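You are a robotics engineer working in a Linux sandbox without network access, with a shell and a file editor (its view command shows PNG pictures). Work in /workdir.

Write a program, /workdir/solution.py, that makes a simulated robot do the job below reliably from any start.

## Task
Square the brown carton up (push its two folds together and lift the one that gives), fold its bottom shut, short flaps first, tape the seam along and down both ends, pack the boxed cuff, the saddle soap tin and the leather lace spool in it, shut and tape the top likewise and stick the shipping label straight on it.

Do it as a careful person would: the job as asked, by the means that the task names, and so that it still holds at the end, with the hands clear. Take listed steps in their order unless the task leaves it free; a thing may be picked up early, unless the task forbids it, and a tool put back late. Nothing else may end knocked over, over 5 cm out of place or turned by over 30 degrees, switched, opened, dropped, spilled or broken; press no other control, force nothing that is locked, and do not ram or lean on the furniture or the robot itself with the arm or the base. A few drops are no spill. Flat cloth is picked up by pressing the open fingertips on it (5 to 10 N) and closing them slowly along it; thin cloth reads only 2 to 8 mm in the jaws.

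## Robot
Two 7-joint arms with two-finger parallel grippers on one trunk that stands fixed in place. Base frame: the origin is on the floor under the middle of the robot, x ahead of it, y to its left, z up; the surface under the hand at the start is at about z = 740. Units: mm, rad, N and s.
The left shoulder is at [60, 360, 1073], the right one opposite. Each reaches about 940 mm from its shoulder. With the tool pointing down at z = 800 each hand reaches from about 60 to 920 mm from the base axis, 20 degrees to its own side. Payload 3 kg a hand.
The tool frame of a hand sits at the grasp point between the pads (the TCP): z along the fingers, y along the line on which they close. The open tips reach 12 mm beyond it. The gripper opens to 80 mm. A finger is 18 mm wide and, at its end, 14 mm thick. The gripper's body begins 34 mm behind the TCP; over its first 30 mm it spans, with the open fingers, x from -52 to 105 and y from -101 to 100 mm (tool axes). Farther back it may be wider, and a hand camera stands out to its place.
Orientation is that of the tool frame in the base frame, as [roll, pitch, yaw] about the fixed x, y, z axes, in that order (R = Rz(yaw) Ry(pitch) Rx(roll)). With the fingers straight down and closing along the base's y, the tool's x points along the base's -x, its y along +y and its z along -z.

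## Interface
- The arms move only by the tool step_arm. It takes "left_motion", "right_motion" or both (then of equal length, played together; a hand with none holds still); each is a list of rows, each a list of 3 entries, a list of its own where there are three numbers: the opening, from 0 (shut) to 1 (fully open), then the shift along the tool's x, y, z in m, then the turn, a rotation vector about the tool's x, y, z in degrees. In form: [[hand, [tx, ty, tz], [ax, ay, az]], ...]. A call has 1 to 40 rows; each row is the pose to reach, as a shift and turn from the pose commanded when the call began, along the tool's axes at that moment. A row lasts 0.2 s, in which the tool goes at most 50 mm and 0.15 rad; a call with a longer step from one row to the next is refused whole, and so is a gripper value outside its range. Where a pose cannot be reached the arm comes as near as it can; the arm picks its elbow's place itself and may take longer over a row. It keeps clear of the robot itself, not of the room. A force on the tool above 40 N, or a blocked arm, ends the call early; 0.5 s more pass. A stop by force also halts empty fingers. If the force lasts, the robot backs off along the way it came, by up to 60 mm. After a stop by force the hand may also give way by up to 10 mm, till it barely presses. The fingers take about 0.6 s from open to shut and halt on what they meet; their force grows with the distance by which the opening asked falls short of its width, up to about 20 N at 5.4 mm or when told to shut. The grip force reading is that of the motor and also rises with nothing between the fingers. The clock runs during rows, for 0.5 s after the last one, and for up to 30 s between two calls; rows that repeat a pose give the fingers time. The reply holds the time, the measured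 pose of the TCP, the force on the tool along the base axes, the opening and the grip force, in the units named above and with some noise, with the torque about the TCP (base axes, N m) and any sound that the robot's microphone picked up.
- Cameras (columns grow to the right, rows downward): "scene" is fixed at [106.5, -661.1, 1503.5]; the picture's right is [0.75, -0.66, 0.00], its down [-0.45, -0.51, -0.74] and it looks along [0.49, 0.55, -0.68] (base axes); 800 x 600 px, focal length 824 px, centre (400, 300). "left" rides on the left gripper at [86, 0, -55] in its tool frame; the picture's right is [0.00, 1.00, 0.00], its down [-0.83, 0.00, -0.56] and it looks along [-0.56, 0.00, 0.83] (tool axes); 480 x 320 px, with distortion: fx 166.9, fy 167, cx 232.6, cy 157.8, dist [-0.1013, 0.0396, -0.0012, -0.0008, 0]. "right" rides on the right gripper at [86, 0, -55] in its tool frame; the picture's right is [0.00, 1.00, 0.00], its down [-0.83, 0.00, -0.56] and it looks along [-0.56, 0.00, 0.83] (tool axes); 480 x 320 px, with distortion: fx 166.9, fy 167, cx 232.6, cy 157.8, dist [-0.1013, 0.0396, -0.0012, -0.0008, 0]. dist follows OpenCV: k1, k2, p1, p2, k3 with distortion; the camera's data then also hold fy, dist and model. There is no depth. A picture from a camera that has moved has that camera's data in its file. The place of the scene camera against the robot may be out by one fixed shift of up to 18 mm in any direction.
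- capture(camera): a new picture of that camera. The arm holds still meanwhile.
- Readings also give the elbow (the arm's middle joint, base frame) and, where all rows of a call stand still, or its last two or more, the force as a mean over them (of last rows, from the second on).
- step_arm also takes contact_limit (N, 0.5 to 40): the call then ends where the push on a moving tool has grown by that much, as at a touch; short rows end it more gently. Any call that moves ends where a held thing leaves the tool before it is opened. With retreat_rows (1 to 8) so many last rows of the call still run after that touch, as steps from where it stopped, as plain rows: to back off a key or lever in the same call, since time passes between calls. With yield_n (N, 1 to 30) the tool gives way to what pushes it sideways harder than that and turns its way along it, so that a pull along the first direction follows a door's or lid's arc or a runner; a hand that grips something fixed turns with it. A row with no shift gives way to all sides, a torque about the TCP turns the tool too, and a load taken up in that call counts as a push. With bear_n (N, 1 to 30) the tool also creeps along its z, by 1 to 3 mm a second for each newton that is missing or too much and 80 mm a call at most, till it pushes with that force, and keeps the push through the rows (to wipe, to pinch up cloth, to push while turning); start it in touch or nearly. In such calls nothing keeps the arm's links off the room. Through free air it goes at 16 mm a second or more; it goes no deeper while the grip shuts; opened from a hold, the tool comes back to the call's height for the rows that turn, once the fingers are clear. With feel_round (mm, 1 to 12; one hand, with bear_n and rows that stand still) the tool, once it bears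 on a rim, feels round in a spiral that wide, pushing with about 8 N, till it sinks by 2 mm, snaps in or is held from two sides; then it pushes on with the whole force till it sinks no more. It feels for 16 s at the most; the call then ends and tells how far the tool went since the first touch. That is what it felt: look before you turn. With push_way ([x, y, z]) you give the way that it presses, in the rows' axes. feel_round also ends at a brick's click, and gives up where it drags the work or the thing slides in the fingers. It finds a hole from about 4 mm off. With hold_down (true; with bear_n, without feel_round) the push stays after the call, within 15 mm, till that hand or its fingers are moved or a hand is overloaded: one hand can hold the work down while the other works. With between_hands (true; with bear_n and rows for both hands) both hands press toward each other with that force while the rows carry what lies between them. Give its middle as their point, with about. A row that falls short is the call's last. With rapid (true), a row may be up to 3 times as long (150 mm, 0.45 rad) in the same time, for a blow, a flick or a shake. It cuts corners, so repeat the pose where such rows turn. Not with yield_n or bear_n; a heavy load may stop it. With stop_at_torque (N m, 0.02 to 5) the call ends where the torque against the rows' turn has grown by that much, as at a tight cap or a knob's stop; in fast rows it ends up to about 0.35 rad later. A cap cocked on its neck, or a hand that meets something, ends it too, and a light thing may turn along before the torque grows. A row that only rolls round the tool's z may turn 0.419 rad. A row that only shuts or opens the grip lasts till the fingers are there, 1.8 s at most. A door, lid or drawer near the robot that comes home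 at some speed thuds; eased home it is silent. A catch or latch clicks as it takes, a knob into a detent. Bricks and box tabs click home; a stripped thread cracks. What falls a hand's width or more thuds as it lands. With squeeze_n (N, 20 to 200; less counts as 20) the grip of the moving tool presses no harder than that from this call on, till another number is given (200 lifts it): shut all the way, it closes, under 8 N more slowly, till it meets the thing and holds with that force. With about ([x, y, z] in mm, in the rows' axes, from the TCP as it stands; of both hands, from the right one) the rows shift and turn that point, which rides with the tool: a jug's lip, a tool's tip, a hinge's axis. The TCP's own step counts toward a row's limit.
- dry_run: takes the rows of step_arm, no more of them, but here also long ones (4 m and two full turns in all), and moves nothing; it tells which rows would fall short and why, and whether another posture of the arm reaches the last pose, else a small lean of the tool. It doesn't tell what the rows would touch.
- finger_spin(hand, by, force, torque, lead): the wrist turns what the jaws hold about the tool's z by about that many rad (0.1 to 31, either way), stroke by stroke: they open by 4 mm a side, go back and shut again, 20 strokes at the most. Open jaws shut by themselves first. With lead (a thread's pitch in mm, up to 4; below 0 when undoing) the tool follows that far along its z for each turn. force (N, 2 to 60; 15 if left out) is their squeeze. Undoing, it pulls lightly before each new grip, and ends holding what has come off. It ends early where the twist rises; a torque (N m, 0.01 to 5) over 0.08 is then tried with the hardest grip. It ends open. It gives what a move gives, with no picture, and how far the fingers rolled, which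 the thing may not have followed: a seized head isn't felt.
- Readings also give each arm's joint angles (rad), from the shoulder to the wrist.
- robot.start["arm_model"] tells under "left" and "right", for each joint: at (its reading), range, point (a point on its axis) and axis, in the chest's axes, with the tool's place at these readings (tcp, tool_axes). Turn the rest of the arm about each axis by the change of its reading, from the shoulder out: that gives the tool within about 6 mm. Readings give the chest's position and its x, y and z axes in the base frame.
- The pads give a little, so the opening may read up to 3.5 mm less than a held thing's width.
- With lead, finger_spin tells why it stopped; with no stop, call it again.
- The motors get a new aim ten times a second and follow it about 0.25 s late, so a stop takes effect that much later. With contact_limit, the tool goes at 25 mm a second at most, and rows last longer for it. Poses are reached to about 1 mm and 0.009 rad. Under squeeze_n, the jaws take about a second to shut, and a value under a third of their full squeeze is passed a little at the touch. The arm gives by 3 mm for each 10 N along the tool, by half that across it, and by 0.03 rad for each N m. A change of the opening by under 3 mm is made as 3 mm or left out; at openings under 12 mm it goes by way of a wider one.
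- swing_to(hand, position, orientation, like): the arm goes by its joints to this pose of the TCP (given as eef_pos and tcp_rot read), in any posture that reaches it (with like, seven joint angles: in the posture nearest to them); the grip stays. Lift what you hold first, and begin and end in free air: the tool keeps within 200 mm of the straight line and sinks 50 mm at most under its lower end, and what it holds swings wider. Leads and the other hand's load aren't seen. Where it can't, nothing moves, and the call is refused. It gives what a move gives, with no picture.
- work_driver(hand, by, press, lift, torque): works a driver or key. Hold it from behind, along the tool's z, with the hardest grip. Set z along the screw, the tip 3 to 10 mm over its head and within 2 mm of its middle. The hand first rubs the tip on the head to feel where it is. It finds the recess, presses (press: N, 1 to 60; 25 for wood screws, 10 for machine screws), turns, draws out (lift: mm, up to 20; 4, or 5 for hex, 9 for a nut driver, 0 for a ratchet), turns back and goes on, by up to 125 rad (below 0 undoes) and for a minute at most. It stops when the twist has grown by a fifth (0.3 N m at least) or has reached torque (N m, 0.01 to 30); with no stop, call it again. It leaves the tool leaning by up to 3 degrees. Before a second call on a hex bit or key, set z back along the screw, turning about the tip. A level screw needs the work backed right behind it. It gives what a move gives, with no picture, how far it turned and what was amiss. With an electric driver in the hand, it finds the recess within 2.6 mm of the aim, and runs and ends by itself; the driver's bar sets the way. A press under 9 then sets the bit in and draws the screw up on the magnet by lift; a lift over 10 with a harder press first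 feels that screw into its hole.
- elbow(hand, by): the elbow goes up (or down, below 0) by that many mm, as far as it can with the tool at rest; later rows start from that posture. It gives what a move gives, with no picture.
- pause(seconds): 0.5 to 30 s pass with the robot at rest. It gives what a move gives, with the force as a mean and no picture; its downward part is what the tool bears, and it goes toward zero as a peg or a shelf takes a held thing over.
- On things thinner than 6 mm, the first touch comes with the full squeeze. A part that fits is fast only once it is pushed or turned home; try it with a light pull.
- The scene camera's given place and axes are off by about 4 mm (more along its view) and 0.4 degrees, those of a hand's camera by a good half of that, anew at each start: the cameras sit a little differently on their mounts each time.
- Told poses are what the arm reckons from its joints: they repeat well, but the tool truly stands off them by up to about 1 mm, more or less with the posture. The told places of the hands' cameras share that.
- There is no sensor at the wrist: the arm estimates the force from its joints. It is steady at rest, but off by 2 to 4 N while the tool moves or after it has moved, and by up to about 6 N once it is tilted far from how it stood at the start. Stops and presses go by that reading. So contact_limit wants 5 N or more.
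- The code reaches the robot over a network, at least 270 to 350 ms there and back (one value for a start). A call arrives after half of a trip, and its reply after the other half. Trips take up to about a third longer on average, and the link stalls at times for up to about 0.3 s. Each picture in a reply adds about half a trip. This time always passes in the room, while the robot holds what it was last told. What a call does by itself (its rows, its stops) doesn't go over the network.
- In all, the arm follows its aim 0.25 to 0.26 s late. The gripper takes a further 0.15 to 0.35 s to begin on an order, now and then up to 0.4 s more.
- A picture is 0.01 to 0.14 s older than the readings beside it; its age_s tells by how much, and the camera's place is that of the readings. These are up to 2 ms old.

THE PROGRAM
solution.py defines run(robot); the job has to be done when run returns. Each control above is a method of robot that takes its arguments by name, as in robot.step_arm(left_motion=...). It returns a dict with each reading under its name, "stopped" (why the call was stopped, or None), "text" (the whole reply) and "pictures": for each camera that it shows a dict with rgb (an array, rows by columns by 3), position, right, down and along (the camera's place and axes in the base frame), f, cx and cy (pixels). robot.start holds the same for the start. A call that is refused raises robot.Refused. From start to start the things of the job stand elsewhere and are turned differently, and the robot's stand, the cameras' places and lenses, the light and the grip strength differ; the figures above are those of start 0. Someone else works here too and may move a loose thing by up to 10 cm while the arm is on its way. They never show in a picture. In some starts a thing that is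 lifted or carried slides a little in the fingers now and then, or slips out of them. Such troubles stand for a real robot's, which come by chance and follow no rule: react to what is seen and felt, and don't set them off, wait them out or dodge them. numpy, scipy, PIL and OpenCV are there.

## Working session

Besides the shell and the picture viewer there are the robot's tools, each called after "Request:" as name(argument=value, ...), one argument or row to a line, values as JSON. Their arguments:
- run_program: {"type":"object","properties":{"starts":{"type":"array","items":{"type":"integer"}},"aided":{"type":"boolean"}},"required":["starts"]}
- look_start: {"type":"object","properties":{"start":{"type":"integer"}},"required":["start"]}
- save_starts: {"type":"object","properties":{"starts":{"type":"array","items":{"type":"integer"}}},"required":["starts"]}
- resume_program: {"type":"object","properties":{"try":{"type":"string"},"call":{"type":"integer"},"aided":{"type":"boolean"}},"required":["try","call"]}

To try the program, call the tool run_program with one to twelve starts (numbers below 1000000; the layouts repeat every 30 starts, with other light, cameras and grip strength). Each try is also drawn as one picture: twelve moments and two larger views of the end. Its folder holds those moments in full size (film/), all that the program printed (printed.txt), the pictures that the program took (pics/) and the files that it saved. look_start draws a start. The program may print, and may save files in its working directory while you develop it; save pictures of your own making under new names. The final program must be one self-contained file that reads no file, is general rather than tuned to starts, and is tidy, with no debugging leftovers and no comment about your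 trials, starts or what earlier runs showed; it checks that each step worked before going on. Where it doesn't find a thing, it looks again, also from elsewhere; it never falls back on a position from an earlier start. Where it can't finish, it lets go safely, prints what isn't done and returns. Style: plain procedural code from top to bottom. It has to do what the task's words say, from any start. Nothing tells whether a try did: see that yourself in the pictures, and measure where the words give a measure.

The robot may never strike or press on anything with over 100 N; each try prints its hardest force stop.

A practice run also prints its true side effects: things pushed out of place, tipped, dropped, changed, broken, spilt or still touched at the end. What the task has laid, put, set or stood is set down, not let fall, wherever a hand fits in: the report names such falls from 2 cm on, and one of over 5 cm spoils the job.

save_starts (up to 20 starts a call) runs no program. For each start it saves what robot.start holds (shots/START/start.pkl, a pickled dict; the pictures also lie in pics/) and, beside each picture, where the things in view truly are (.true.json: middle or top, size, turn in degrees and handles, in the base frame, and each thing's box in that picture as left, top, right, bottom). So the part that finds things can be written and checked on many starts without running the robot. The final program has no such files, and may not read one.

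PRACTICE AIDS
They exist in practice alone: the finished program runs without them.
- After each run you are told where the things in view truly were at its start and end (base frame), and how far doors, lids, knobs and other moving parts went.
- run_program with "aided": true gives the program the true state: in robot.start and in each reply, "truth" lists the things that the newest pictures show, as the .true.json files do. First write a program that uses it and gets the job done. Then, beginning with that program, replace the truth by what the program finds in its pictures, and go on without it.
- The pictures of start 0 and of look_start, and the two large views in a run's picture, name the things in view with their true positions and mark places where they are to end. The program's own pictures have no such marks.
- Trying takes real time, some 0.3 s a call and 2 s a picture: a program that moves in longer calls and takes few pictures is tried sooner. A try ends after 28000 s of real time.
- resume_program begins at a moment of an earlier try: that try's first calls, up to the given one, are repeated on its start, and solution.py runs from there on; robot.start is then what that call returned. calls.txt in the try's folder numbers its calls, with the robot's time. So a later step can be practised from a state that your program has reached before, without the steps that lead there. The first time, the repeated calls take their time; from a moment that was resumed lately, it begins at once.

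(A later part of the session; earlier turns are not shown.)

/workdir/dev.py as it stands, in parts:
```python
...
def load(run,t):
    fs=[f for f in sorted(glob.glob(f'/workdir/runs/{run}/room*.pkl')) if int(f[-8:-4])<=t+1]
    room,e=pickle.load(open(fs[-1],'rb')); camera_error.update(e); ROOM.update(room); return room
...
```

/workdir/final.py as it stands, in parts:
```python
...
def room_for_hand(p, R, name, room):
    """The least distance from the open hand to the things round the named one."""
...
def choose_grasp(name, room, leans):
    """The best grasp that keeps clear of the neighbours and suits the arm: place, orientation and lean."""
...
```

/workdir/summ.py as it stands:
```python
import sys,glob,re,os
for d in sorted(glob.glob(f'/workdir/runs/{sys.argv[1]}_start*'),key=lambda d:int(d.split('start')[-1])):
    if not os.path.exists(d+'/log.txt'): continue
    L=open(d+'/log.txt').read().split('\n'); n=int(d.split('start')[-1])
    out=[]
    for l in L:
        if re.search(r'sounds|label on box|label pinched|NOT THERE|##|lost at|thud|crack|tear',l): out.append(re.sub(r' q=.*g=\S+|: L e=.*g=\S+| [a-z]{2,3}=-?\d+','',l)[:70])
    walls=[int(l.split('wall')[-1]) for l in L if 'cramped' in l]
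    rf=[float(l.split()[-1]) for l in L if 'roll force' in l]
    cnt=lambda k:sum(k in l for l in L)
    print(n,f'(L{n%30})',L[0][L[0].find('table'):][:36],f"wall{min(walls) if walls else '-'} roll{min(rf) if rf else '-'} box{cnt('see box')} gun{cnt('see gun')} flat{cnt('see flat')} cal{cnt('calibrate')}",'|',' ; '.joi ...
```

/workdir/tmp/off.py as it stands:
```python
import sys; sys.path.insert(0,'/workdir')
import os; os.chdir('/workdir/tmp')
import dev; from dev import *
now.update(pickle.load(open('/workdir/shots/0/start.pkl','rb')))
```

Request:
run_program(
  starts=[200,202,203,204,205,208,209,210],
  aided=true,
)

```text
start 200: the program ran to its end; ended at 609 s after 307 calls; force stops 0; side effects: none; picture: runs/091_start200/film.png
truly, at the start (base frame, mm): brown carton middle [421.0, 139.0, 742.0], turned -91.0 degrees; boxed cuff middle [342.0, 428.0, 758.0], turned 31.0 degrees; brown carton inside top [377.0, 140.0, 818.0], turned -91.0 degrees; saddle soap tin middle [400.0, 315.0, 753.0], turned 53.0 degrees; leather lace spool middle [571.0, 292.0, 758.0], turned 176.0 degrees; shipping label middle [547.0, -240.0, 815.0], turned -86.0 degrees; brown carton back wall middle [418.0, -11.0, 751.0], turned to 178.0 degrees (shut 90.0, open 0.0); brown carton right wall middle [418.0, -41.0, 744.0], turned to 2.0 degrees (shut 90.0, open 0.0); brown carton left wall middle [422.0, 169.0, 748.0], turned to 2.0 degrees (shut 90.0, open 0.0); brown carton back bottom flap middle [330.0, -9.0, 751.0], turned to 0.0 degrees (shut 90.0, open 0.0); brown carton right bottom flap middle [333.0, -39.0, 744.0], turned to -0.0 degrees (shut 90.0, open 0.0); brown carton back top flap middle [507.0, -12.0, 751.0], turned to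 0.0 degrees (shut 90.0, open 0.0); brown carton left top flap middle [507.0, 168.0, 748.0], turned to 0.0 degrees (shut 90.0, open 0.0); brown carton right top flap middle [503.0, -43.0, 744.0], turned to -0.0 degrees (shut 90.0, open 0.0); brown carton left bottom flap middle [337.0, 171.0, 748.0], turned to 0.0 degrees (shut 90.0, open 0.0); brown carton front top flap middle [510.0, 137.0, 742.0], turned to 0.0 degrees (shut 90.0, open 0.0)
truly, at the end (base frame, mm): brown carton middle [484.0, 101.0, 866.0], turned 0.0 degrees; boxed cuff middle [348.0, 599.0, 758.0], turned 0.0 degrees; brown carton inside top [484.0, 177.0, 911.0], turned 0.0 degrees; saddle soap tin middle [462.0, 598.0, 753.0], turned 53.0 degrees; leather lace spool middle [588.0, 598.0, 758.0], turned 175.0 degrees; shipping label middle [547.0, -240.0, 815.0], turned -86.0 degrees; brown carton back bottom flap middle [490.0, 227.0, 944.0], turned to 46.2 degrees (shut 90.0, open 0.0); brown carton right bottom flap middle [556.0, 179.0, 912.0], turned to 92.5 degrees (shut 90.0, open 0.0); brown carton front bottom flap middle [484.0, 128.0, 943.0], turned to 46.4 degrees (shut 90.0, open 0.0); brown carton back wall middle [490.0, 254.0, 866.0], turned to 92.6 degrees (shut 90.0, open 0.0); brown carton left bottom flap middle [419.0, 176.0, 911.0], turned to 93.4 degrees (shut 90.0, open 0.0); red tape gun middle [409.0, -380.0, 769.0], turned 89.0 degrees; brown carton left wall middle [380.0, 177.0, 866.0], turned to 87.4 degrees (shut 90.0, open 0.0); label feeder middle [573.0, -239.0, 777.0], turned -86.0 degrees; brown carton back top flap middle [490.0, 254.0, 778.0], turned to 0.2 degrees (shut 90.0, open 0.0); brown carton right top flap middle [594.0, 178.0, 782.0], turned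 to -0.0 degrees (shut 90.0, open 0.0)
truly, parts that move: brown carton back wall turns from 90 (shut) to 0 (open) degrees: 178 at the start, 45 to 178 on the way, 92.6 at the end; brown carton right wall turns from 90 (shut) to 0 (open) degrees: 2 at the start, 2 to 135 on the way, 87.4 at the end; brown carton left wall turns from 90 (shut) to 0 (open) degrees: 2 at the start, 2 to 135 on the way, 87.4 at the end; brown carton back bottom flap turns from 90 (shut) to 0 (open) degrees: 0 at the start, -0.3 to 80.1 on the way, 46.2 at the end; brown carton right bottom flap turns from 90 (shut) to 0 (open) degrees: -0 at the start, -0 to 152.2 on the way, 92.5 at the end; brown carton back top flap turns from 90 (shut) to 0 (open) degrees: 0 at the start, 0 to 0.2 on the way, 0.2 at the end; brown carton left top flap turns from 90 (shut) to 0 (open) degrees: 0 at the start, 0 to 0 on the way, 0 at the end; brown carton right top flap turns from 90 (shut) to 0 (open) degrees: -0 at the start, -0 to -0 on the way, -0 at the end
Stopped because the tape gun could not be slid along the table. Not done: shut and tape its bottom; pack it; shut and tape its top; label it.

start 202: the program ran to its end; ended at 202 s after 125 calls; force stops 0; side effects: none; picture: runs/091_start202/film.png
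truly, at the start (base frame, mm): brown carton middle [400.0, 95.0, 742.0], turned -90.0 degrees; boxed cuff middle [451.0, 274.0, 758.0], turned 107.0 degrees; brown carton inside top [355.0, 95.0, 818.0], turned -90.0 degrees; saddle soap tin middle [407.0, 420.0, 753.0], turned -47.0 degrees; leather lace spool middle [608.0, 149.0, 758.0], turned -167.0 degrees; shipping label middle [510.0, -365.0, 815.0], turned -90.0 degrees; carton leaflet middle [769.0, -15.0, 873.0], turned -90.0 degrees; brown carton back top flap middle [489.0, -55.0, 751.0], turned to 0.0 degrees (shut 90.0, open 0.0); label feeder middle [536.0, -365.0, 777.0], turned -90.0 degrees; card bundle middle [740.0, 425.0, 761.0], turned -90.0 degrees; brown carton back wall middle [400.0, -55.0, 751.0], turned to 178.0 degrees (shut 90.0, open 0.0); taped parcel middle [770.0, -440.0, 800.0], turned -87.0 degrees; brown carton front top flap middle [489.0, 95.0, 742.0], turned to 0.0 degrees (shut 90.0, open 0.0); brown carton left top flap middle [485.0, 125.0, 748.0], turned to 0.0 degrees (shut 90.0, open 0.0); brown carton left wall middle [400.0, 125.0, 748.0], turned to 2.0 degrees (shut 90.0, open 0.0); brown carton back bottom flap middle [311.0, -55.0, 751.0], turned to 0.0 degrees (shut 90.0, open 0.0)
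truly, at the end (base frame, mm): brown carton middle [400.0, 95.0, 742.0], turned -90.0 degrees; brown carton inside top [355.0, 95.0, 818.0], turned -90.0 degrees; leather lace spool middle [608.0, 205.0, 758.0], turned -161.0 degrees; shipping label middle [510.0, -365.0, 815.0], turned -90.0 degrees; label feeder middle [536.0, -365.0, 777.0], turned -90.0 degrees; carton leaflet middle [769.0, -15.0, 873.0], turned -90.0 degrees; red tape gun middle [340.0, -381.0, 769.0], turned 90.0 degrees; brown carton left top flap middle [485.0, 125.0, 748.0], turned to 0.0 degrees (shut 90.0, open 0.0); brown carton front top flap middle [489.0, 95.0, 742.0], turned to 0.0 degrees (shut 90.0, open 0.0); card bundle middle [740.0, 425.0, 761.0], turned -90.0 degrees; taped parcel middle [770.0, -440.0, 800.0], turned -87.0 degrees; brown carton back top flap middle [489.0, -55.0, 751.0], turned to 0.0 degrees (shut 90.0, open 0.0); brown carton left wall middle [400.0, 125.0, 748.0], turned to 2.0 degrees (shut 90.0, open 0.0); brown carton back wall middle [400.0, -55.0, 751.0], turned to 178.0 degrees (shut 90.0, open 0.0)
truly, parts that move: brown carton back top flap turns from 90 (shut) to 0 (open) degrees: 0 at the start, 0 to 0 on the way, 0 at the end; brown carton back wall turns from 90 (shut) to 0 (open) degrees: 178 at the start, 178 to 178 on the way, 178 at the end; brown carton front top flap turns from 90 (shut) to 0 (open) degrees: 0 at the start, 0 to 0 on the way, 0 at the end; brown carton left top flap turns from 90 (shut) to 0 (open) degrees: 0 at the start, 0 to 0 on the way, 0 at the end; brown carton left wall turns from 90 (shut) to 0 (open) degrees: 2 at the start, 2 to 2 on the way, 2 at the end; brown carton back bottom flap turns from 90 (shut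) to 0 (open) degrees: 0 at the start, 0 to 0 on the way, 0 at the end; brown carton left bottom flap turns from 90 (shut) to 0 (open) degrees: 0 at the start, 0 to 0 on the way, 0 at the end; brown carton front bottom flap turns from 90 (shut) to 0 (open) degrees: 0 at the start, 0 to 0 on the way, 0 at the end
Stopped because the leather lace spool could not be picked up. Not done: square the carton up; shut and tape its bottom; pack it; shut and tape its top; label it.

start 203: the program ran to its end; ended at 1456 s after 640 calls; force stops 0; side effects: none; picture: runs/091_start203/film.png
truly, at the start (base frame, mm): brown carton middle [442.0, 137.0, 742.0], turned -85.0 degrees; boxed cuff middle [390.0, 311.0, 758.0], turned 36.0 degrees; brown carton inside top [397.0, 134.0, 818.0], turned -85.0 degrees; saddle soap tin middle [502.0, 407.0, 753.0], turned -148.0 degrees; leather lace spool middle [630.0, 117.0, 758.0], turned -30.0 degrees; shipping label middle [572.0, -224.0, 815.0], turned -108.0 degrees; brown carton back bottom flap middle [366.0, -19.0, 751.0], turned to 0.0 degrees (shut 90.0, open 0.0); brown carton back wall middle [454.0, -12.0, 751.0], turned to 178.0 degrees (shut 90.0, open 0.0); brown carton back top flap middle [543.0, -5.0, 751.0], turned to 0.0 degrees (shut 90.0, open 0.0); red tape gun middle [340.0, -286.0, 769.0], turned 91.0 degrees; brown carton front bottom flap middle [353.0, 130.0, 742.0], turned to 0.0 degrees (shut 90.0, open 0.0); label feeder middle [597.0, -233.0, 777.0], turned -108.0 degrees; brown carton left bottom flap middle [355.0, 160.0, 748.0], turned to 0.0 degrees (shut 90.0, open 0.0); brown carton left wall middle [439.0, 167.0, 748.0], turned to 2.0 degrees (shut 90.0, open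 0.0); brown carton front top flap middle [530.0, 145.0, 742.0], turned to 0.0 degrees (shut 90.0, open 0.0); brown carton left top flap middle [524.0, 174.0, 748.0], turned to 0.0 degrees (shut 90.0, open 0.0)
truly, at the end (base frame, mm): brown carton middle [492.0, 117.0, 792.0], turned 179.0 degrees; shipping label middle [489.0, 160.0, 845.0], turned -91.0 degrees; brown carton back top flap middle [488.0, 233.0, 843.0], turned to 90.2 degrees (shut 90.0, open 0.0); brown carton right top flap middle [422.0, 197.0, 837.0], turned to 92.9 degrees (shut 90.0, open 0.0); brown carton back wall middle [489.0, 271.0, 792.0], turned to 92.5 degrees (shut 90.0, open 0.0); brown carton front top flap middle [493.0, 155.0, 843.0], turned to 90.3 degrees (shut 90.0, open 0.0); red tape gun middle [348.0, -290.0, 769.0], turned 90.0 degrees; brown carton right wall middle [384.0, 197.0, 792.0], turned to 87.5 degrees (shut 90.0, open 0.0); brown carton left top flap middle [559.0, 191.0, 839.0], turned to 90.1 degrees (shut 90.0, open 0.0); label feeder middle [597.0, -233.0, 777.0], turned -108.0 degrees; brown carton left wall middle [597.0, 192.0, 792.0], turned to 87.5 degrees (shut 90.0, open 0.0)
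truly, parts that move: brown carton back bottom flap turns from 90 (shut) to 0 (open) degrees: 0 at the start, -0.1 to 90.4 on the way, 90 at the end; brown carton back wall turns from 90 (shut) to 0 (open) degrees: 178 at the start, 45 to 178 on the way, 92.5 at the end; brown carton back top flap turns from 90 (shut) to 0 (open) degrees: 0 at the start, -67.1 to 90.4 on the way, 90.2 at the end; brown carton front bottom flap turns from 90 (shut) to 0 (open) degrees: 0 at the start, 0 to 90.4 on the way, 90 at the end; brown carton left bottom flap turns from 90 (shut) to 0 (open) degrees: 0 at the start, 0 to 153.3 on the way, 89.8 at the end; brown carton left wall turns from 90 (shut) to 0 (open) degrees: 2 at the start, 2 to 135 on the way, 87.5 at the end; brown carton front top flap turns from 90 (shut) to 0 (open) degrees: 0 at the start, -66.9 to 90.4 on the way, 90.3 at the end; brown carton left top flap turns from 90 (shut) to 0 (open) degrees: 0 at the start, -1 to 148.9 on the way, 90.1 at the end
The carton is packed, taped and labelled.

start 204: the program ran to its end; ended at 1405 s after 617 calls; force stops 0; side effects: none; picture: runs/091_start204/film.png
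truly, at the start (base frame, mm): brown carton middle [379.0, 151.0, 742.0], turned -94.0 degrees; boxed cuff middle [379.0, 401.0, 758.0], turned 140.0 degrees; brown carton inside top [334.0, 154.0, 818.0], turned -94.0 degrees; saddle soap tin middle [271.0, 411.0, 753.0], turned 38.0 degrees; leather lace spool middle [602.0, 151.0, 758.0], turned 126.0 degrees; shipping label middle [510.0, -365.0, 815.0], turned -90.0 degrees; carton leaflet middle [769.0, -15.0, 873.0], turned -90.0 degrees; brown carton back top flap middle [458.0, -4.0, 751.0], turned to 0.0 degrees (shut 90.0, open 0.0); card bundle middle [740.0, 425.0, 761.0], turned -90.0 degrees; brown carton front top flap middle [468.0, 145.0, 742.0], turned to 0.0 degrees (shut 90.0, open 0.0); brown carton left top flap middle [466.0, 176.0, 748.0], turned to 0.0 degrees (shut 90.0, open 0.0); brown carton back wall middle [369.0, 2.0, 751.0], turned to 178.0 degrees (shut 90.0, open 0.0); brown carton left wall middle [381.0, 181.0, 748.0], turned to 2.0 degrees (shut 90.0, open 0.0)
truly, at the end (base frame, mm): brown carton middle [464.0, -5.0, 792.0], turned 179.0 degrees; shipping label middle [466.0, 37.0, 845.0], turned -92.0 degrees; red tape gun middle [337.0, -382.0, 769.0], turned 89.0 degrees; label feeder middle [536.0, -365.0, 777.0], turned -90.0 degrees; brown carton back top flap middle [460.0, 110.0, 843.0], turned to 90.2 degrees (shut 90.0, open 0.0); brown carton back wall middle [461.0, 149.0, 792.0], turned to 92.5 degrees (shut 90.0, open 0.0); brown carton right top flap middle [394.0, 75.0, 838.0], turned to 91.6 degrees (shut 90.0, open 0.0); brown carton left top flap middle [531.0, 69.0, 839.0], turned to 90.0 degrees (shut 90.0, open 0.0); brown carton right wall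 middle [356.0, 74.0, 792.0], turned to 87.5 degrees (shut 90.0, open 0.0); brown carton front top flap middle [465.0, 33.0, 843.0], turned to 90.3 degrees (shut 90.0, open 0.0)
truly, parts that move: brown carton back top flap turns from 90 (shut) to 0 (open) degrees: 0 at the start, -66.7 to 90.4 on the way, 90.2 at the end; brown carton front top flap turns from 90 (shut) to 0 (open) degrees: 0 at the start, -66.4 to 90.4 on the way, 90.3 at the end; brown carton left top flap turns from 90 (shut) to 0 (open) degrees: 0 at the start, -0.5 to 148.2 on the way, 90 at the end; brown carton back wall turns from 90 (shut) to 0 (open) degrees: 178 at the start, 45 to 178 on the way, 92.5 at the end; brown carton left wall turns from 90 (shut) to 0 (open) degrees: 2 at the start, 2 to 135 on the way, 87.5 at the end; brown carton left bottom flap turns from 90 (shut) to 0 (open) degrees: 0 at the start, 0 to 151 on the way, 89.7 at the end; brown carton front bottom flap turns from 90 (shut) to 0 (open) degrees: 0 at the start, 0 to 90.4 on the way, 90 at the end; brown carton back bottom flap turns from 90 (shut) to 0 (open) degrees: 0 at the start, -0.1 to 90.4 on the way, 90 at the end
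The carton is packed, taped and labelled.

start 205: the program ran to its end; ended at 1495 s after 659 calls; force stops 0; side effects: none; picture: runs/091_start205/film.png
truly, at the start (base frame, mm): brown carton middle [400.0, 45.0, 742.0], turned -90.0 degrees; boxed cuff middle [346.0, 348.0, 758.0], turned 39.0 degrees; brown carton inside top [355.0, 45.0, 818.0], turned -90.0 degrees; saddle soap tin middle [521.0, 188.0, 753.0], turned 113.0 degrees; leather lace spool middle [426.0, 239.0, 758.0], turned 138.0 degrees; shipping label middle [510.0, -415.0, 815.0], turned -90.0 degrees; carton leaflet middle [769.0, -65.0, 873.0], turned -90.0 degrees; brown carton back top flap middle [489.0, -105.0, 751.0], turned to 0.0 degrees (shut 90.0, open 0.0); brown carton left top flap middle [485.0, 75.0, 748.0], turned to 0.0 degrees (shut 90.0, open 0.0); card bundle middle [740.0, 375.0, 761.0], turned -90.0 degrees; label feeder middle [536.0, -415.0, 777.0], turned -90.0 degrees; brown carton left wall middle [400.0, 75.0, 748.0], turned to 2.0 degrees (shut 90.0, open 0.0); brown carton front top flap middle [489.0, 45.0, 742.0], turned to 0.0 degrees (shut 90.0, open 0.0); taped parcel middle [770.0, -490.0, 800.0], turned -87.0 degrees; brown carton back wall middle [400.0, -105.0, 751.0], turned to 178.0 degrees (shut 90.0, open 0.0); brown carton left bottom flap middle [315.0, 75.0, 748.0], turned to 0.0 degrees (shut 90.0, open 0.0)
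truly, at the end (base frame, mm): brown carton middle [478.0, -5.0, 792.0], turned 179.0 degrees; shipping label middle [478.0, 38.0, 845.0], turned -92.0 degrees; red tape gun middle [338.0, -428.0, 769.0], turned 85.0 degrees; label feeder middle [536.0, -415.0, 777.0], turned -90.0 degrees; brown carton back top flap middle [474.0, 111.0, 843.0], turned to 90.2 degrees (shut 90.0, open 0.0); brown carton back wall middle [475.0, 149.0, 792.0], turned to 92.5 degrees (shut 90.0, open 0.0); brown carton right top flap middle [408.0, 75.0, 838.0], turned to 92.1 degrees (shut 90.0, open 0.0); brown carton left top flap middle [545.0, 69.0, 839.0], turned to 90.4 degrees (shut 90.0, open 0.0); brown carton right wall middle [370.0, 74.0, 792.0], turned to 87.5 degrees (shut 90.0, open 0.0); brown carton front top flap middle [479.0, 33.0, 843.0], turned to 90.3 degrees (shut 90.0, open 0.0)
truly, parts that move: brown carton back top flap turns from 90 (shut) to 0 (open) degrees: 0 at the start, -67.7 to 90.4 on the way, 90.2 at the end; brown carton left top flap turns from 90 (shut) to 0 (open) degrees: 0 at the start, -1.3 to 149.3 on the way, 90.4 at the end; brown carton left wall turns from 90 (shut) to 0 (open) degrees: 2 at the start, 2 to 135 on the way, 87.5 at the end; brown carton front top flap turns from 90 (shut) to 0 (open) degrees: 0 at the start, -66.3 to 90.4 on the way, 90.3 at the end; brown carton back wall turns from 90 (shut) to 0 (open) degrees: 178 at the start, 45 to 178 on the way, 92.5 at the end; brown carton left bottom flap turns from 90 (shut) to 0 (open) degrees: 0 at the start, 0 to 152.1 on the way, 89.7 at the end; brown carton front bottom flap turns from 90 (shut) to 0 (open) degrees: 0 at the start, 0 to 90.4 on the way, 90 at the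 end; brown carton back bottom flap turns from 90 (shut) to 0 (open) degrees: 0 at the start, -0.2 to 90.4 on the way, 90 at the end
The carton is packed, taped and labelled.

start 208: the program ran to its end; ended at 1417 s after 618 calls; force stops 0; side effects: none; picture: runs/091_start208/film.png
truly, at the start (base frame, mm): brown carton middle [450.0, 45.0, 742.0], turned -90.0 degrees; boxed cuff middle [475.0, 363.0, 758.0], turned -153.0 degrees; brown carton inside top [405.0, 45.0, 818.0], turned -90.0 degrees; saddle soap tin middle [659.0, 119.0, 753.0], turned 36.0 degrees; leather lace spool middle [358.0, 241.0, 758.0], turned -103.0 degrees; shipping label middle [560.0, -415.0, 815.0], turned -90.0 degrees; brown carton back top flap middle [539.0, -105.0, 751.0], turned to 0.0 degrees (shut 90.0, open 0.0); carton leaflet middle [819.0, -65.0, 873.0], turned -90.0 degrees; brown carton back wall middle [450.0, -105.0, 751.0], turned to 178.0 degrees (shut 90.0, open 0.0); brown carton left wall middle [450.0, 75.0, 748.0], turned to 2.0 degrees (shut 90.0, open 0.0); brown carton front top flap middle [539.0, 45.0, 742.0], turned to 0.0 degrees (shut 90.0, open 0.0); brown carton left bottom flap middle [365.0, 75.0, 748.0], turned to 0.0 degrees (shut 90.0, open 0.0); brown carton left top flap middle [535.0, 75.0, 748.0], turned to 0.0 degrees (shut 90.0, open 0.0); label feeder middle [586.0, -415.0, 777.0], turned -90.0 degrees; brown carton back bottom flap middle [361.0, -105.0, 751.0], turned to 0.0 degrees (shut 90.0, open 0.0); brown carton front bottom flap middle [361.0, 45.0, 742.0], turned to 0.0 degrees (shut 90.0, open 0.0)
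truly, at the end (base frame, mm): brown carton middle [493.0, -3.0, 792.0], turned 180.0 degrees; shipping label middle [492.0, 40.0, 845.0], turned -91.0 degrees; red tape gun middle [394.0, -432.0, 769.0], turned 90.0 degrees; label feeder middle [586.0, -415.0, 777.0], turned -90.0 degrees; brown carton back top flap middle [487.0, 113.0, 843.0], turned to 90.2 degrees (shut 90.0, open 0.0); brown carton back wall middle [487.0, 151.0, 792.0], turned to 92.5 degrees (shut 90.0, open 0.0); brown carton right top flap middle [421.0, 76.0, 837.0], turned to 93.1 degrees (shut 90.0, open 0.0); brown carton right wall middle [383.0, 74.0, 792.0], turned to 87.5 degrees (shut 90.0, open 0.0); brown carton left top flap middle [559.0, 72.0, 838.0], turned to 91.5 degrees (shut 90.0, open 0.0); brown carton front top flap middle [493.0, 35.0, 843.0], turned to 90.3 degrees (shut 90.0, open 0.0)
truly, parts that move: brown carton back top flap turns from 90 (shut) to 0 (open) degrees: 0 at the start, -67 to 90.4 on the way, 90.2 at the end; brown carton back wall turns from 90 (shut) to 0 (open) degrees: 178 at the start, 45 to 178 on the way, 92.5 at the end; brown carton left wall turns from 90 (shut) to 0 (open) degrees: 2 at the start, 2 to 135 on the way, 87.5 at the end; brown carton front top flap turns from 90 (shut) to 0 (open) degrees: 0 at the start, -67.2 to 90.4 on the way, 90.3 at the end; brown carton left bottom flap turns from 90 (shut) to 0 (open) degrees: 0 at the start, 0 to 152.3 on the way, 89.7 at the end; brown carton left top flap turns from 90 (shut) to 0 (open) degrees: 0 at the start, -1.5 to 150.9 on the way, 91.5 at the end; brown carton back bottom flap turns from 90 (shut) to 0 (open) degrees: 0 at the start, 0 to 90.4 on the way, 90 at the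 end; brown carton front bottom flap turns from 90 (shut) to 0 (open) degrees: 0 at the start, 0 to 90.4 on the way, 90 at the end
[13] !! ['find_leaflet:542', 'survey:665'] None [' as far as the arm can: row 11 (row 11: the arm is stretched; short by 5.0 mm and 0.0 rad)']
[985] !! ['rise:250', 'find_box:644'] None ['d as far as the arm can: row 4 (row 4: the arm is stretched; short by 21.0 mm and 0.0 rad)']
The carton is packed, taped and labelled.

start 209: the program ran to its end; ended at 968 s after 406 calls; force stops 0; side effects: none; picture: runs/091_start209/film.png
truly, at the start (base frame, mm): brown carton middle [477.0, 81.0, 742.0], turned -113.0 degrees; boxed cuff middle [348.0, 400.0, 758.0], turned 110.0 degrees; brown carton inside top [436.0, 98.0, 818.0], turned -113.0 degrees; saddle soap tin middle [421.0, 268.0, 753.0], turned -173.0 degrees; leather lace spool middle [505.0, 453.0, 758.0], turned 137.0 degrees; shipping label middle [515.0, -401.0, 815.0], turned -86.0 degrees; brown carton back wall middle [418.0, -57.0, 751.0], turned to 178.0 degrees (shut 90.0, open 0.0); brown carton back bottom flap middle [336.0, -22.0, 751.0], turned to 0.0 degrees (shut 90.0, open 0.0); brown carton right wall middle [406.0, -85.0, 744.0], turned to 2.0 degrees (shut 90.0, open 0.0); brown carton left bottom flap middle [411.0, 142.0, 748.0], turned to 0.0 degrees (shut 90.0, open 0.0); brown carton back top flap middle [500.0, -92.0, 751.0], turned to 0.0 degrees (shut 90.0, open 0.0); brown carton right bottom flap middle [328.0, -51.0, 744.0], turned to -0.0 degrees (shut 90.0, open 0.0); brown carton right top flap middle [484.0, -118.0, 744.0], turned to -0.0 degrees (shut 90.0, open 0.0); brown carton left wall middle [489.0,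 109.0, 748.0], turned to 2.0 degrees (shut 90.0, open 0.0); card bundle middle [740.0, 425.0, 761.0], turned -90.0 degrees; brown carton front bottom flap middle [395.0, 116.0, 742.0], turned to 0.0 degrees (shut 90.0, open 0.0)
truly, at the end (base frame, mm): brown carton middle [443.0, -1.0, 866.0], turned 1.0 degrees; boxed cuff middle [297.0, 547.0, 758.0], turned -180.0 degrees; brown carton inside top [442.0, 76.0, 911.0], turned 1.0 degrees; saddle soap tin middle [417.0, 548.0, 753.0], turned 158.0 degrees; leather lace spool middle [539.0, 547.0, 758.0], turned 137.0 degrees; shipping label middle [515.0, -401.0, 815.0], turned -86.0 degrees; brown carton back bottom flap middle [448.0, 115.0, 917.0], turned to 90.3 degrees (shut 90.0, open 0.0); brown carton right bottom flap middle [514.0, 79.0, 913.0], turned to 91.0 degrees (shut 90.0, open 0.0); brown carton back wall middle [447.0, 153.0, 866.0], turned to 92.6 degrees (shut 90.0, open 0.0); brown carton front bottom flap middle [442.0, 37.0, 917.0], turned to 90.2 degrees (shut 90.0, open 0.0); brown carton left bottom flap middle [376.0, 73.0, 912.0], turned to 92.3 degrees (shut 90.0, open 0.0); red tape gun middle [413.0, -250.0, 769.0], turned 83.0 degrees; brown carton left wall middle [338.0, 74.0, 866.0], turned to 87.4 degrees (shut 90.0, open 0.0); label feeder middle [541.0, -399.0, 777.0], turned -86.0 degrees; brown carton back top flap middle [447.0, 151.0, 778.0], turned to 1.9 degrees (shut 90.0, open 0.0); brown carton left top flap middle [338.0, 74.0, 782.0], turned to 0.0 degrees (shut 90.0, open 0.0)
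truly, parts that move: brown carton back wall turns from 90 (shut) to 0 (open) degrees: 178 at the start, 45 to 178 on the way, 92.6 at the end; brown carton back bottom flap turns from 90 (shut) to 0 (open) degrees: 0 at the start, -0.1 to 90.4 on the way, 90.3 at the end; brown carton right wall turns from 90 (shut) to 0 (open) degrees: 2 at the start, 2 to 135 on the way, 87.4 at the end; brown carton left bottom flap turns from 90 (shut) to 0 (open) degrees: 0 at the start, 0 to 152.3 on the way, 92.3 at the end; brown carton back top flap turns from 90 (shut) to 0 (open) degrees: 0 at the start, 0 to 2 on the way, 1.9 at the end; brown carton right bottom flap turns from 90 (shut) to 0 (open) degrees: -0 at the start, -0 to 149.4 on the way, 91 at the end; brown carton right top flap turns from 90 (shut) to 0 (open) degrees: -0 at the start, -0 to -0 on the way, 0 at the end; brown carton left wall turns from 90 (shut) to 0 (open) degrees: 2 at the start, 2 to 135 on the way, 87.4 at the end
Stopped because the tape would not go on. Not done: shut and tape its bottom; pack it; shut and tape its top; label it.

start 210: the program ran to its end; ended at 1431 s after 617 calls; force stops 0; side effects: none; picture: runs/091_start210/film.png
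truly, at the start (base frame, mm): brown carton middle [567.0, 35.0, 742.0], turned -95.0 degrees; boxed cuff middle [449.0, 259.0, 758.0], turned 8.0 degrees; brown carton inside top [523.0, 39.0, 818.0], turned -95.0 degrees; saddle soap tin middle [625.0, 366.0, 753.0], turned -76.0 degrees; leather lace spool middle [577.0, 274.0, 758.0], turned -180.0 degrees; shipping label middle [578.0, -450.0, 815.0], turned -109.0 degrees; brown carton back wall middle [553.0, -114.0, 751.0], turned to 178.0 degrees (shut 90.0, open 0.0); brown carton back top flap middle [642.0, -122.0, 751.0], turned to 0.0 degrees (shut 90.0, open 0.0); brown carton right wall middle [551.0, -144.0, 744.0], turned to 2.0 degrees (shut 90.0, open 0.0); brown carton right top flap middle [635.0, -152.0, 744.0], turned to -0.0 degrees (shut 90.0, open 0.0); brown carton back bottom flap middle [465.0, -106.0, 751.0], turned to 0.0 degrees (shut 90.0, open 0.0); brown carton right bottom flap middle [466.0, -136.0, 744.0], turned to -0.0 degrees (shut 90.0, open 0.0); carton leaflet middle [846.0, -61.0, 873.0], turned -95.0 degrees; brown carton front top flap middle [656.0, 27.0, 742.0], turned to 0.0 degrees (shut 90.0, open 0.0); brown carton left wall middle [570.0, 65.0, 748.0], turned to 2.0 degrees (shut 90.0, open 0.0); brown carton left top flap middle [655.0, 57.0, 748.0], turned to 0.0 degrees (shut 90.0, open 0.0)
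truly, at the end (base frame, mm): brown carton middle [495.0, -2.0, 792.0], turned 180.0 degrees; shipping label middle [494.0, 41.0, 845.0], turned -90.0 degrees; red tape gun middle [433.0, -391.0, 769.0], turned 93.0 degrees; brown carton back top flap middle [489.0, 113.0, 843.0], turned to 90.2 degrees (shut 90.0, open 0.0); label feeder middle [603.0, -458.0, 777.0], turned -109.0 degrees; brown carton back wall middle [489.0, 152.0, 792.0], turned to 92.5 degrees (shut 90.0, open 0.0); brown carton right top flap middle [423.0, 76.0, 837.0], turned to 93.8 degrees (shut 90.0, open 0.0); brown carton right wall middle [385.0, 75.0, 792.0], turned to 87.5 degrees (shut 90.0, open 0.0); brown carton left top flap middle [561.0, 73.0, 839.0], turned to 90.4 degrees (shut 90.0, open 0.0); brown carton front top flap middle [495.0, 36.0, 843.0], turned to 90.3 degrees (shut 90.0, open 0.0)
truly, parts that move: brown carton back wall turns from 90 (shut) to 0 (open) degrees: 178 at the start, 45 to 178 on the way, 92.5 at the end; brown carton back top flap turns from 90 (shut) to 0 (open) degrees: 0 at the start, -67.4 to 90.4 on the way, 90.2 at the end; brown carton right wall turns from 90 (shut) to 0 (open) degrees: 2 at the start, 2 to 135 on the way, 87.5 at the end; brown carton right top flap turns from 90 (shut) to 0 (open) degrees: -0 at the start, -1 to 154.6 on the way, 93.8 at the end; brown carton back bottom flap turns from 90 (shut) to 0 (open) degrees: 0 at the start, -0.1 to 90.3 on the way, 90 at the end; brown carton right bottom flap turns from 90 (shut) to 0 (open) degrees: -0 at the start, -0 to 149.6 on the way, 89.7 at the end; brown carton front top flap turns from 90 (shut) to 0 (open) degrees: 0 at the start, -66.7 to 90.4 on the way, 90.3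 at the end; brown carton left wall turns from 90 (shut) to 0 (open) degrees: 2 at the start, 2 to 135 on the way, 87.5 at the end
[995] !! ['rise:250', 'find_box:644'] None ['d as far as the arm can: row 4 (row 4: the arm is stretched; short by 25.0 mm and 0.0 rad)']
The carton is packed, taped and labelled.
```

```bash
cd /workdir; python summ.py 091; echo; grep -v cramped runs/091_start200/log.txt | tail -18 | cut -c1-200; echo; grep -v cramped runs/091_start202/log.txt | tail -22| cut -c1-200
```

```text
200 (L20) table 264 660 leaflet [692.  40. 740 wall- roll9.2 box10 gun7 flat4 cal2 | [120] see boxed cuff [425. 421.] 37.0 err [-1.4 -3.1] 0.0 NOT THERE ; [152] see saddle soap tin [406. 308.] 0.0 err [ 6.4 -6.7] ## 
202 (L22) table 216 614 leaflet [668.  -6. 740 wall- roll- box2 gun0 flat1 cal1 | [166] see leather lace spool [614. 201.] 0.0 err [ 5.7 -3.6] NOT THERE
203 (L23) table 264 662 leaflet [705.  42. 740 wall401 roll11.3 box26 gun10 flat4 cal2 | [168] see leather lace spool [626. 115.] 0.0 err [-3.6 -1.6] NOT THERE ; [671] sounds missing set() ; [1324] sounds missing set() ; [1368] label pinched roll 15 gap 0.4  ; [1431] label on box [-1. -2.] 0.6 0.74
204 (L24) table 212 614 leaflet [666.  -6. 740 wall358 roll7.8 box26 gun10 flat4 cal2 | [624] sounds missing set() ; [1270] sounds missing set() ; [1316] label pinched roll -35 gap 0.4  ; [1378] label on box [ 1. -0.] -1.3 0.73
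205 (L25) table 214 564 leaflet [666. -56. 740 wall256 roll1.0 box26 gun12 flat4 cal2 | [146] see leather lace spool [377. 301.] 0.0 err [-6.3  4.9] ## NOT TH ; [678] sounds missing set() ; [1359] sounds missing set() ; [1404] label pinched roll -35 gap 0.4  ; [1467] label on box [10. -3.] -0.5 0.81
208 (L28) ] wall431 roll9.5 box26 gun10 flat4 cal2 | [634] sounds missing set() ; [1283] sounds missing set() ; [1328] label pinched roll -25 gap 0.5  ; [1390] label on box [ 3. -1.] -0.5 0.71
209 (L29) table 214 610 leaflet [656. -10. 740 wall327 roll11.5 box14 gun7 flat4 cal2 | [42] see flat [444.   5.] -113.5 err [-3.5 -6.4] -0.5 ##  ; [162] see flat [444.   5.] -113.6 err [-3.5 -6.6] -0.6 ##  ; [632] sounds missing {'far end', 'far edge'} ; [792] sounds missing {'far edge'} ; [951] sounds missing {'far edge'}
210 (L0) table 318 562 leaflet [749. -58. 740 wall431 roll10.2 box26 gun10 flat4 cal2 | [638] sounds missing set() ; [1297] sounds missing set() ; [1342] label pinched roll 25 gap 0.4  ; [1405] label on box [ 4. -0.] -0.1 0.78

[523] top [0.83 0.48]
[523] box 0 [0.85 0.38]
[523] see box [488. 179.] 0.2 err [0.8 1.8] -0.1 bbf=46 btf=0 bw=93 fbf=46 lbf=93 lw=87 rbf=92 rtf=-0 rw=87
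[523] handy [ 431. -421.  740.] 94.61445185930414 from [ 421. -421.  740.]
[530] see gun [ 423. -418.] 82.7 err [ 0.7 -0.5] -0.3 
[535] roll force 9.2
[541] see gun [ 421. -418.] 84.5 err [-0.2  0.2] 0.5 
[546] roll force 11.1
[552] see gun [ 422. -418.] 85.2 err [0.4 0.7] 0.2 
[556] roll force 12.3
[562] see gun [ 423. -419.] 86.1 err [-0.4 -0.2] 0.1 
[567] roll force 19.1
[573] see gun [ 425. -420.] 87.1 err [-0.2 -0.5] 0.1 
[578] roll force 11.0
[583] see gun [ 425. -419.] 87.5 err [0.2 0.7] -0.5 
[588] roll force 10.2
[594] see gun [ 426. -420.] 87.9 err [0.8 0.4] -0.1 
[599] roll force 10.7

[13] table 216 614 leaflet [668.  -6. 740.] -0.0 [[769.0, -15.0, 873.0], -90.0]
[31] rim [408. 419. 740.] 0.09
[39] rim [608. 151. 740.] 0.01
[45] see flat [400.  19.] -90.3 err [ 0.4 -0.8] -0.3 
[53] see label [ 506. -367.] -0.0 err [-3.5 -1.6] -0.0 
[76] calibrate right [ 509.3 -364.5   -0.7   -1.9] [0.2]
[80] see saddle soap tin [410. 421.] 0.0 err [2.7 0.7] 
[100] see saddle soap tin [301. 554.] 0.0 err [1.  1.4] 
[106] see boxed cuff [453. 273.] 106.0 err [ 1.9 -1. ] -1.0 
[126] see boxed cuff [419. 553.] 0.3 err [0.6 2.4] 0.3 
[134] see leather lace spool [609. 151.] 0.0 err [1.1 2.2] 
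[159] rim [301. 552. 740.] 0.08
[166] rim [609. 206. 740.] 0.01
[166] see leather lace spool [614. 201.] 0.0 err [ 5.7 -3.6] NOT THERE
[169] see leather lace spool [609. 207.] 0.0 err [1.2 1.5] 
[175] see leather lace spool [609. 206.] 0.0 err [0.9 1.4] 
[182] see leather lace spool [609. 207.] 0.0 err [1.  1.7] 
[189] see leather lace spool [609. 207.] 0.0 err [1.5 1.6] 
```

```bash
cd /workdir && sed -n 88,126p runs/091_start202/calls.txt | cut -c1-150; grep -v cramped runs/091_start209/log.txt | awk -F'[][]' '$2>490' | cut -c1-150 | grep -v "top \[\|box . \["
```

```text
88 147.3 s capture
89 149.1 s swing_to
90 150.3 s step_arm
91 150.6 s capture
92 152.2 s swing_to
93 153.4 s step_arm
94 153.8 s capture
95 156.6 s swing_to
96 158.6 s step_arm
97 158.9 s capture
98 161.4 s step_arm
99 164.4 s swing_to
100 166.4 s step_arm
101 166.8 s capture
102 168.7 s step_arm
103 169.0 s capture
104 170.6 s step_arm
105 172.5 s step_arm
106 173.9 s step_arm
107 175.4 s step_arm
108 175.7 s capture
109 177.3 s step_arm
110 179.2 s step_arm
111 180.6 s step_arm
112 182.0 s step_arm
113 182.4 s capture
114 184.0 s step_arm
115 185.9 s step_arm
116 187.2 s step_arm
117 188.6 s step_arm
118 188.9 s capture
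119 190.6 s step_arm
120 192.5 s step_arm
121 193.9 s step_arm
122 196.1 s step_arm
123 198.1 s step_arm
124 200.3 s step_arm
125 202.0 s step_arm
[494] see gun [ 423. -286.] 84.0 err [-2.6  1.2] 0.0 
[499] see gun [ 425. -287.] 83.5 err [-0.2  0.5] -0.5 
[520] see box [446.  71.] -0.0 err [1.6 0.4] -0.0 bbf=47 btf=1 bw=93 fbf=45 lbf=92 lw=87 rbf=91 rw=87
[538] held: L e=[1, -2, 6] F=[2, 2, 14] g=31.0 R e=[0, 0, 0] F=[-2, 0, -4] g=22.0 
[544] far end: R e=[2, -1, 0] F=[2, 0, -5] g=22.3 
[547] far edge: R e=[2, -1, 0] F=[2, -1, -4] g=22.6 
[554] first half: R e=[3, -1, 4] F=[4, 0, 7] g=22.0 rip, rip
[578] second half: R e=[0, 0, 0] F=[-3, -1, 0] g=22.2 rip, rip rip, rip, rip
[588] top end: R e=[0, 0, -1] F=[0, -1, -5] g=22.0 rip, rip, rip
[592] near edge: R e=[-2, 1, -1] F=[-8, 0, -4] g=23.1 rip
[594] near end: R e=[-1, 0, -1] F=[-7, 0, -3] g=23.2 rip
[601] cut: R e=[0, 1, -1] F=[-2, 0, -5] g=23.2 snap
[632] sounds missing {'far end', 'far edge'}
[644] see box [446.  73.] 0.4 err [1.4 0. ] -0.1 bbf=90 bw=93 fbf=90 ftf=1 lbf=92 lw=87 rbf=91 rw=87
[644] handy [ 423. -283.  740.] 83.6015772869524 from [ 383. -373.  740.]
[651] see gun [ 423. -288.] 83.5 err [-1.3  1.5] -0.5 
[656] see gun [ 425. -289.] 83.2 err [0.1 0.6] -0.8 
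[680] see box [446.  73.] 0.4 err [ 1.4 -0.4] -0.2 bbf=90 btf=1 bw=93 fbf=90 lbf=92 lw=87 rbf=91 rw=87
[698] held: L e=[0, -2, 6] F=[-2, 2, 14] g=31.9 R e=[0, -1, 0] F=[-1, 0, -4] g=22.0 
[704] far end: R e=[1, -2, 0] F=[1, 0, -4] g=22.6 rip
[707] far edge: R e=[1, -1, 0] F=[2, 1, -5] g=22.6 
[714] first half: R e=[2, -1, 4] F=[4, 0, 6] g=22.0 rip, rip, rip
[738] second half: R e=[1, -1, 1] F=[-3, 0, 1] g=22.3 rip, rip rip, rip, rip
[748] top end: R e=[0, -1, -1] F=[-3, 0, -6] g=22.0 rip, rip, rip
[752] near edge: R e=[-1, 0, -1] F=[-8, 0, -4] g=23.1 rip
[755] near end: R e=[-1, 0, 0] F=[-7, 0, -4] g=23.2 rip
[761] cut: R e=[0, -1, 0] F=[-2, 0, -4] g=23.2 snap
[792] sounds missing {'far edge'}
[802] see box [447.  73.] 0.6 err [ 2.  -0.3] -0.2 bbf=90 bw=93 fbf=90 ftf=1 lbf=92 lw=87 rbf=91 rw=87
[802] handy [ 423. -283.  740.] 83.6015772869524 from [ 383. -373.  740.]
[810] see gun [ 423. -289.] 83.3 err [-2.7  0.9] 0.3 
[815] see gun [ 424. -289.] 82.7 err [-1.1 -0. ] -0.3 
[839] see box [447.  73.] 0.6 err [ 2.3 -0.3] -0.2 bbf=90 btf=1 bw=93 fbf=90 lbf=92 lw=87 rbf=91 rw=87
[857] held: L e=[0, -1, 6] F=[-1, 1, 14] g=32.0 R e=[0, 0, 1] F=[-2, 0, -5] g=22.0 
[863] far end: R e=[1, -1, 1] F=[2, 0, -5] g=22.4 
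[866] far edge: R e=[1, -1, 1] F=[2, 0, -8] g=22.6 
[872] first half: R e=[5, -3, 15] F=[8, -3, 22] g=26.2 
[896] second half: R e=[-1, 0, 1] F=[-2, -2, 1] g=22.0 
[907] top end: R e=[-1, -1, 0] F=[-1, 0, -6] g=22.0 
[911] near edge: R e=[-3, 0, 1] F=[-9, -2, -4] g=22.7 
[913] near end: R e=[-2, 0, 0] F=[-6, 0, -4] g=22.8 
[920] cut: R e=[-1, -1, 0] F=[-2, 0, -5] g=22.8 
[951] sounds missing {'far edge'}
[961] see box [447.  76.] 0.8 err [2.1 0.1] -0.3 bbf=90 bw=93 fbf=90 ftf=0 lbf=92 lw=87 rbf=91 rw=87
```

```bash
cd /workdir && for d in runs/091_start* runs/087_start20[1367]; do echo $d; grep -E "held: L.*g=3|far end|far edge|first half" $d/log.txt | sed -E 's/held: L.* R /held /; s/ R e/ e/' | cut -c1-70 | paste - - - - | sed -E 's/\[[0-9]+\] //g; s/, /,/g'; done | cut -c1-260
```

```text
runs/091_start200
runs/091_start202
runs/091_start203
held e=[0,0,0] F=[1,-1,-2] g=22.1 	far end: e=[1,-1,2] F=[5,-2,-2] g=22.9 rip	far edge: e=[1,-1,1] F=[4,-1,-4] g=23.1 rip,rip	first half: e=[0,0,4] F=[6,-1,7] g=22.1 rip,rip,rip
held e=[0,0,0] F=[1,-2,0] g=22.1 	far end: e=[2,-1,0] F=[6,-2,-1] g=22.7 rip	far edge: e=[1,-1,0] F=[4,-2,-3] g=22.9 rip	first half: e=[1,-1,3] F=[5,-1,8] g=22.1 rip,rip
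runs/091_start204
held e=[0,0,0] F=[0,-2,-5] g=22.0 	far end: e=[2,-1,1] F=[6,-1,-3] g=22.0 rip	far edge: e=[2,-1,0] F=[4,-1,-6] g=22.4 rip,rip	first half: e=[0,0,2] F=[1,-2,2] g=22.0 rip,rip
held e=[0,0,0] F=[2,-1,-4] g=22.0 	far end: e=[1,-2,1] F=[6,-2,-4] g=22.4 rip	far edge: e=[1,-2,0] F=[5,-1,-5] g=22.4 rip,rip	first half: e=[-1,-1,1] F=[1,-3,4] g=22.0 rip,rip
runs/091_start205
held e=[0,0,0] F=[1,3,-6] g=21.8 	far end: e=[3,-2,2] F=[5,6,-6] g=21.8 rip	far edge: e=[2,-1,1] F=[5,3,-8] g=22.2 rip,rip	first half: e=[0,0,3] F=[0,5,0] g=21.8 rip,rip
held e=[0,0,0] F=[0,5,-8] g=21.8 	far end: e=[1,-2,1] F=[6,6,-6] g=21.8 rip	far edge: e=[1,-2,1] F=[5,6,-9] g=22.2 rip,rip	first half: e=[-2,-1,1] F=[0,7,-3] g=21.8 rip,rip
runs/091_start208
held e=[0,0,0] F=[-1,2,-5] g=21.9 	far end: e=[2,-1,1] F=[3,2,-4] g=22.8 rip	far edge: e=[2,-1,1] F=[2,2,-5] g=22.8 rip	first half: e=[3,-1,7] F=[7,3,12] g=22.1 rip,rip,rip
held e=[0,0,0] F=[-2,2,-6] g=21.9 	far end: e=[2,0,0] F=[4,2,-4] g=22.5 rip	far edge: e=[2,-1,0] F=[4,3,-8] g=22.8 rip,rip	first half: e=[1,-1,3] F=[2,2,3] g=21.9 rip,rip
runs/091_start209
held e=[0,0,0] F=[-2,0,-4] g=22.0 	far end: e=[2,-1,0] F=[2,0,-5] g=22.3 	far edge: e=[2,-1,0] F=[2,-1,-4] g=22.6 	first half: e=[3,-1,4] F=[4,0,7] g=22.0 rip,rip
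sounds missing {'far end','far edge'}	held e=[0,-1,0] F=[-1,0,-4] g=22.0 	far end: e=[1,-2,0] F=[1,0,-4] g=22.6 rip	far edge: e=[1,-1,0] F=[2,1,-5] g=22.6 
first half: e=[2,-1,4] F=[4,0,6] g=22.0 rip,rip,rip	sounds missing {'far edge'}	held e=[0,0,1] F=[-2,0,-5] g=22.0 	far end: e=[1,-1,1] F=[2,0,-5] g=22.4 
far edge: e=[1,-1,1] F=[2,0,-8] g=22.6 	first half: e=[5,-3,15] F=[8,-3,22] g=26.2 	sounds missing {'far edge'}	
runs/091_start210
held e=[0,0,0] F=[0,-2,-7] g=21.8 	far end: e=[2,-2,1] F=[5,-1,-5] g=22.5 rip	far edge: e=[2,-1,0] F=[4,-1,-7] g=22.7 rip,rip	first half: e=[-1,0,2] F=[1,0,2] g=21.8 rip,rip
held e=[0,0,0] F=[0,1,-5] g=21.8 	far end: e=[1,-2,0] F=[5,-2,-6] g=22.7 rip	far edge: e=[0,-1,0] F=[6,-2,-7] g=22.9 rip,rip	first half: e=[-1,-1,1] F=[1,-2,2] g=21.8 rip,rip,rip
runs/087_start201
held e=[0,0,0] F=[-1,0,-4] g=21.8 	held e=[0,-1,0] F=[-1,1,-3] g=21.8 		
runs/087_start203
held e=[0,0,0] F=[0,-1,-2] g=22.1 	held e=[0,0,0] F=[0,-2,-1] g=22.1 		
runs/087_start206
held e=[0,0,0] F=[-1,-3,-5] g=22.0 	held e=[0,0,0] F=[0,-3,-6] g=22.0 		
runs/087_start207
held e=[0,0,0] F=[2,-2,-3] g=21.8 	held e=[0,0,0] F=[2,-2,-2] g=21.8 		
```

```bash
cd /workdir && sed -n 72,88p runs/091_start202/calls.txt | cut -c1-150; ls runs/091_start202/ runs/091_start202/film | head -70 | tr '\n' ' '; cat > tmp/t4.py <<'E'
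from off import *
room=load('091_start202',100)
room['goods'][TIN]=(vec(301,554,740),X); room['goods'][CUFF]=(vec(419,553,740),X)
for c in ((609,151),(609,207)):
    room['goods'][SPOOL]=(vec(*c,740),X)
    p,R,lean=choose_grasp(SPOOL,room,(20,34,0,-20))
    print(p,R.round(2).tolist(),lean,room_for_hand(p,R,SPOOL,room),(p+HAND_OUTLINE@R.T)[:,2].min())
print(room)
E
cd tmp && python t4.py
```

```text
72 121.5 s step_arm
73 124.2 s step_arm
74 125.8 s step_arm
75 126.1 s capture
76 128.1 s step_arm
77 131.3 s swing_to
78 133.7 s step_arm
79 134.0 s capture
80 135.6 s step_arm
81 137.9 s step_arm
82 139.1 s step_arm
83 140.5 s step_arm
84 140.9 s capture
85 143.5 s step_arm
86 145.7 s swing_to
87 147.0 s step_arm
88 147.3 s capture
runs/091_start202/: calls.txt film film.png log.txt pics printed.txt prog.py room0076.pkl solution.py v00_find_table_edges.json v00_find_table_edges.png v01_find_leaflet.json v01_find_leaflet.png v02_find_goods.json v02_find_goods.png v03_find_goods.json v03_find_goods.png v04_find_goods.json v04_find_goods.png v05_gold_rim.json v05_gold_rim.png v06_gold_rim.json v06_gold_rim.png v07_find_flat.json v07_find_flat.png v08_survey.json v08_survey.png v09_find_label.json v09_find_label.png v10_calibrate.json v10_calibrate.png v11_calibrate.json v11_calibrate.png v12_calibrate.json v12_calibrate.png v13_still_there.json v13_still_there.png v14_still_there.json v14_still_there.png v15_still_there.json v15_still_there.png v16_still_there.json v16_still_there.png v17_still_there.json v17_still_there.png v18_still_there.json v18_still_there.png v19_find_goods.json v19_find_goods.png v20_find_goods.json v20_find_goods.png v21_find_goods.json v21_find_goods.png v22_gold_rim.json v22_gold_rim.png v23_gold_rim.json v23_gold_rim.png v24_still_there.json v24_still_there.png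 v25_still_there.json v25_still_there.png v26_still_there.json v26_still_there.png v27_still_there.json v27_still_there.png  runs/091_start202/film: 00_0s.png 01_19s.png [609. 151. 759.] [[-0.94, 0.0, -0.34], [0.0, 1.0, 0.0], [0.34, 0.0, -0.94]] 20 30.57138121293359 744.645507260638
[609. 207. 759.] [[-0.94, 0.0, -0.34], [0.0, 1.0, 0.0], [0.34, 0.0, -0.94]] 20 30.57138121293359 744.645507260638
{'box': None, 'goods': {'boxed cuff': (array([419., 553., 740.]), array([1., 0., 0.])), 'saddle soap tin': (array([301., 554., 740.]), array([1., 0., 0.])), 'leather lace spool': (array([609., 207., 740.]), array([1., 0., 0.]))}, 'front': np.float64(216.0), 'left': np.float64(614.0), 'middle': np.float64(-6.0), 'leaflet': (array([668.,  -6., 740.]), array([ 1., -0.,  0.])), 'flat': (array([399.94339544,  19.15707372, 740.        ]), array([-0.00603301, -0.9999818 , -0.        ])), 'gun': (array([ 355.55789061, -420.40879172,  740.        ]), array([0.00209214, 0.99999781, 0.        ])), 'gun home': (array([ 355.55789061, -420.40879172,  740.        ]), array([0.00209214, 0.99999781, 0.        ])), 'label': (array([ 506.47265804, -366.6150763 ,  815.        ]), array([ 9.99999909e-01, -4.26932049e-04,  0.00000000e+00]))}
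```

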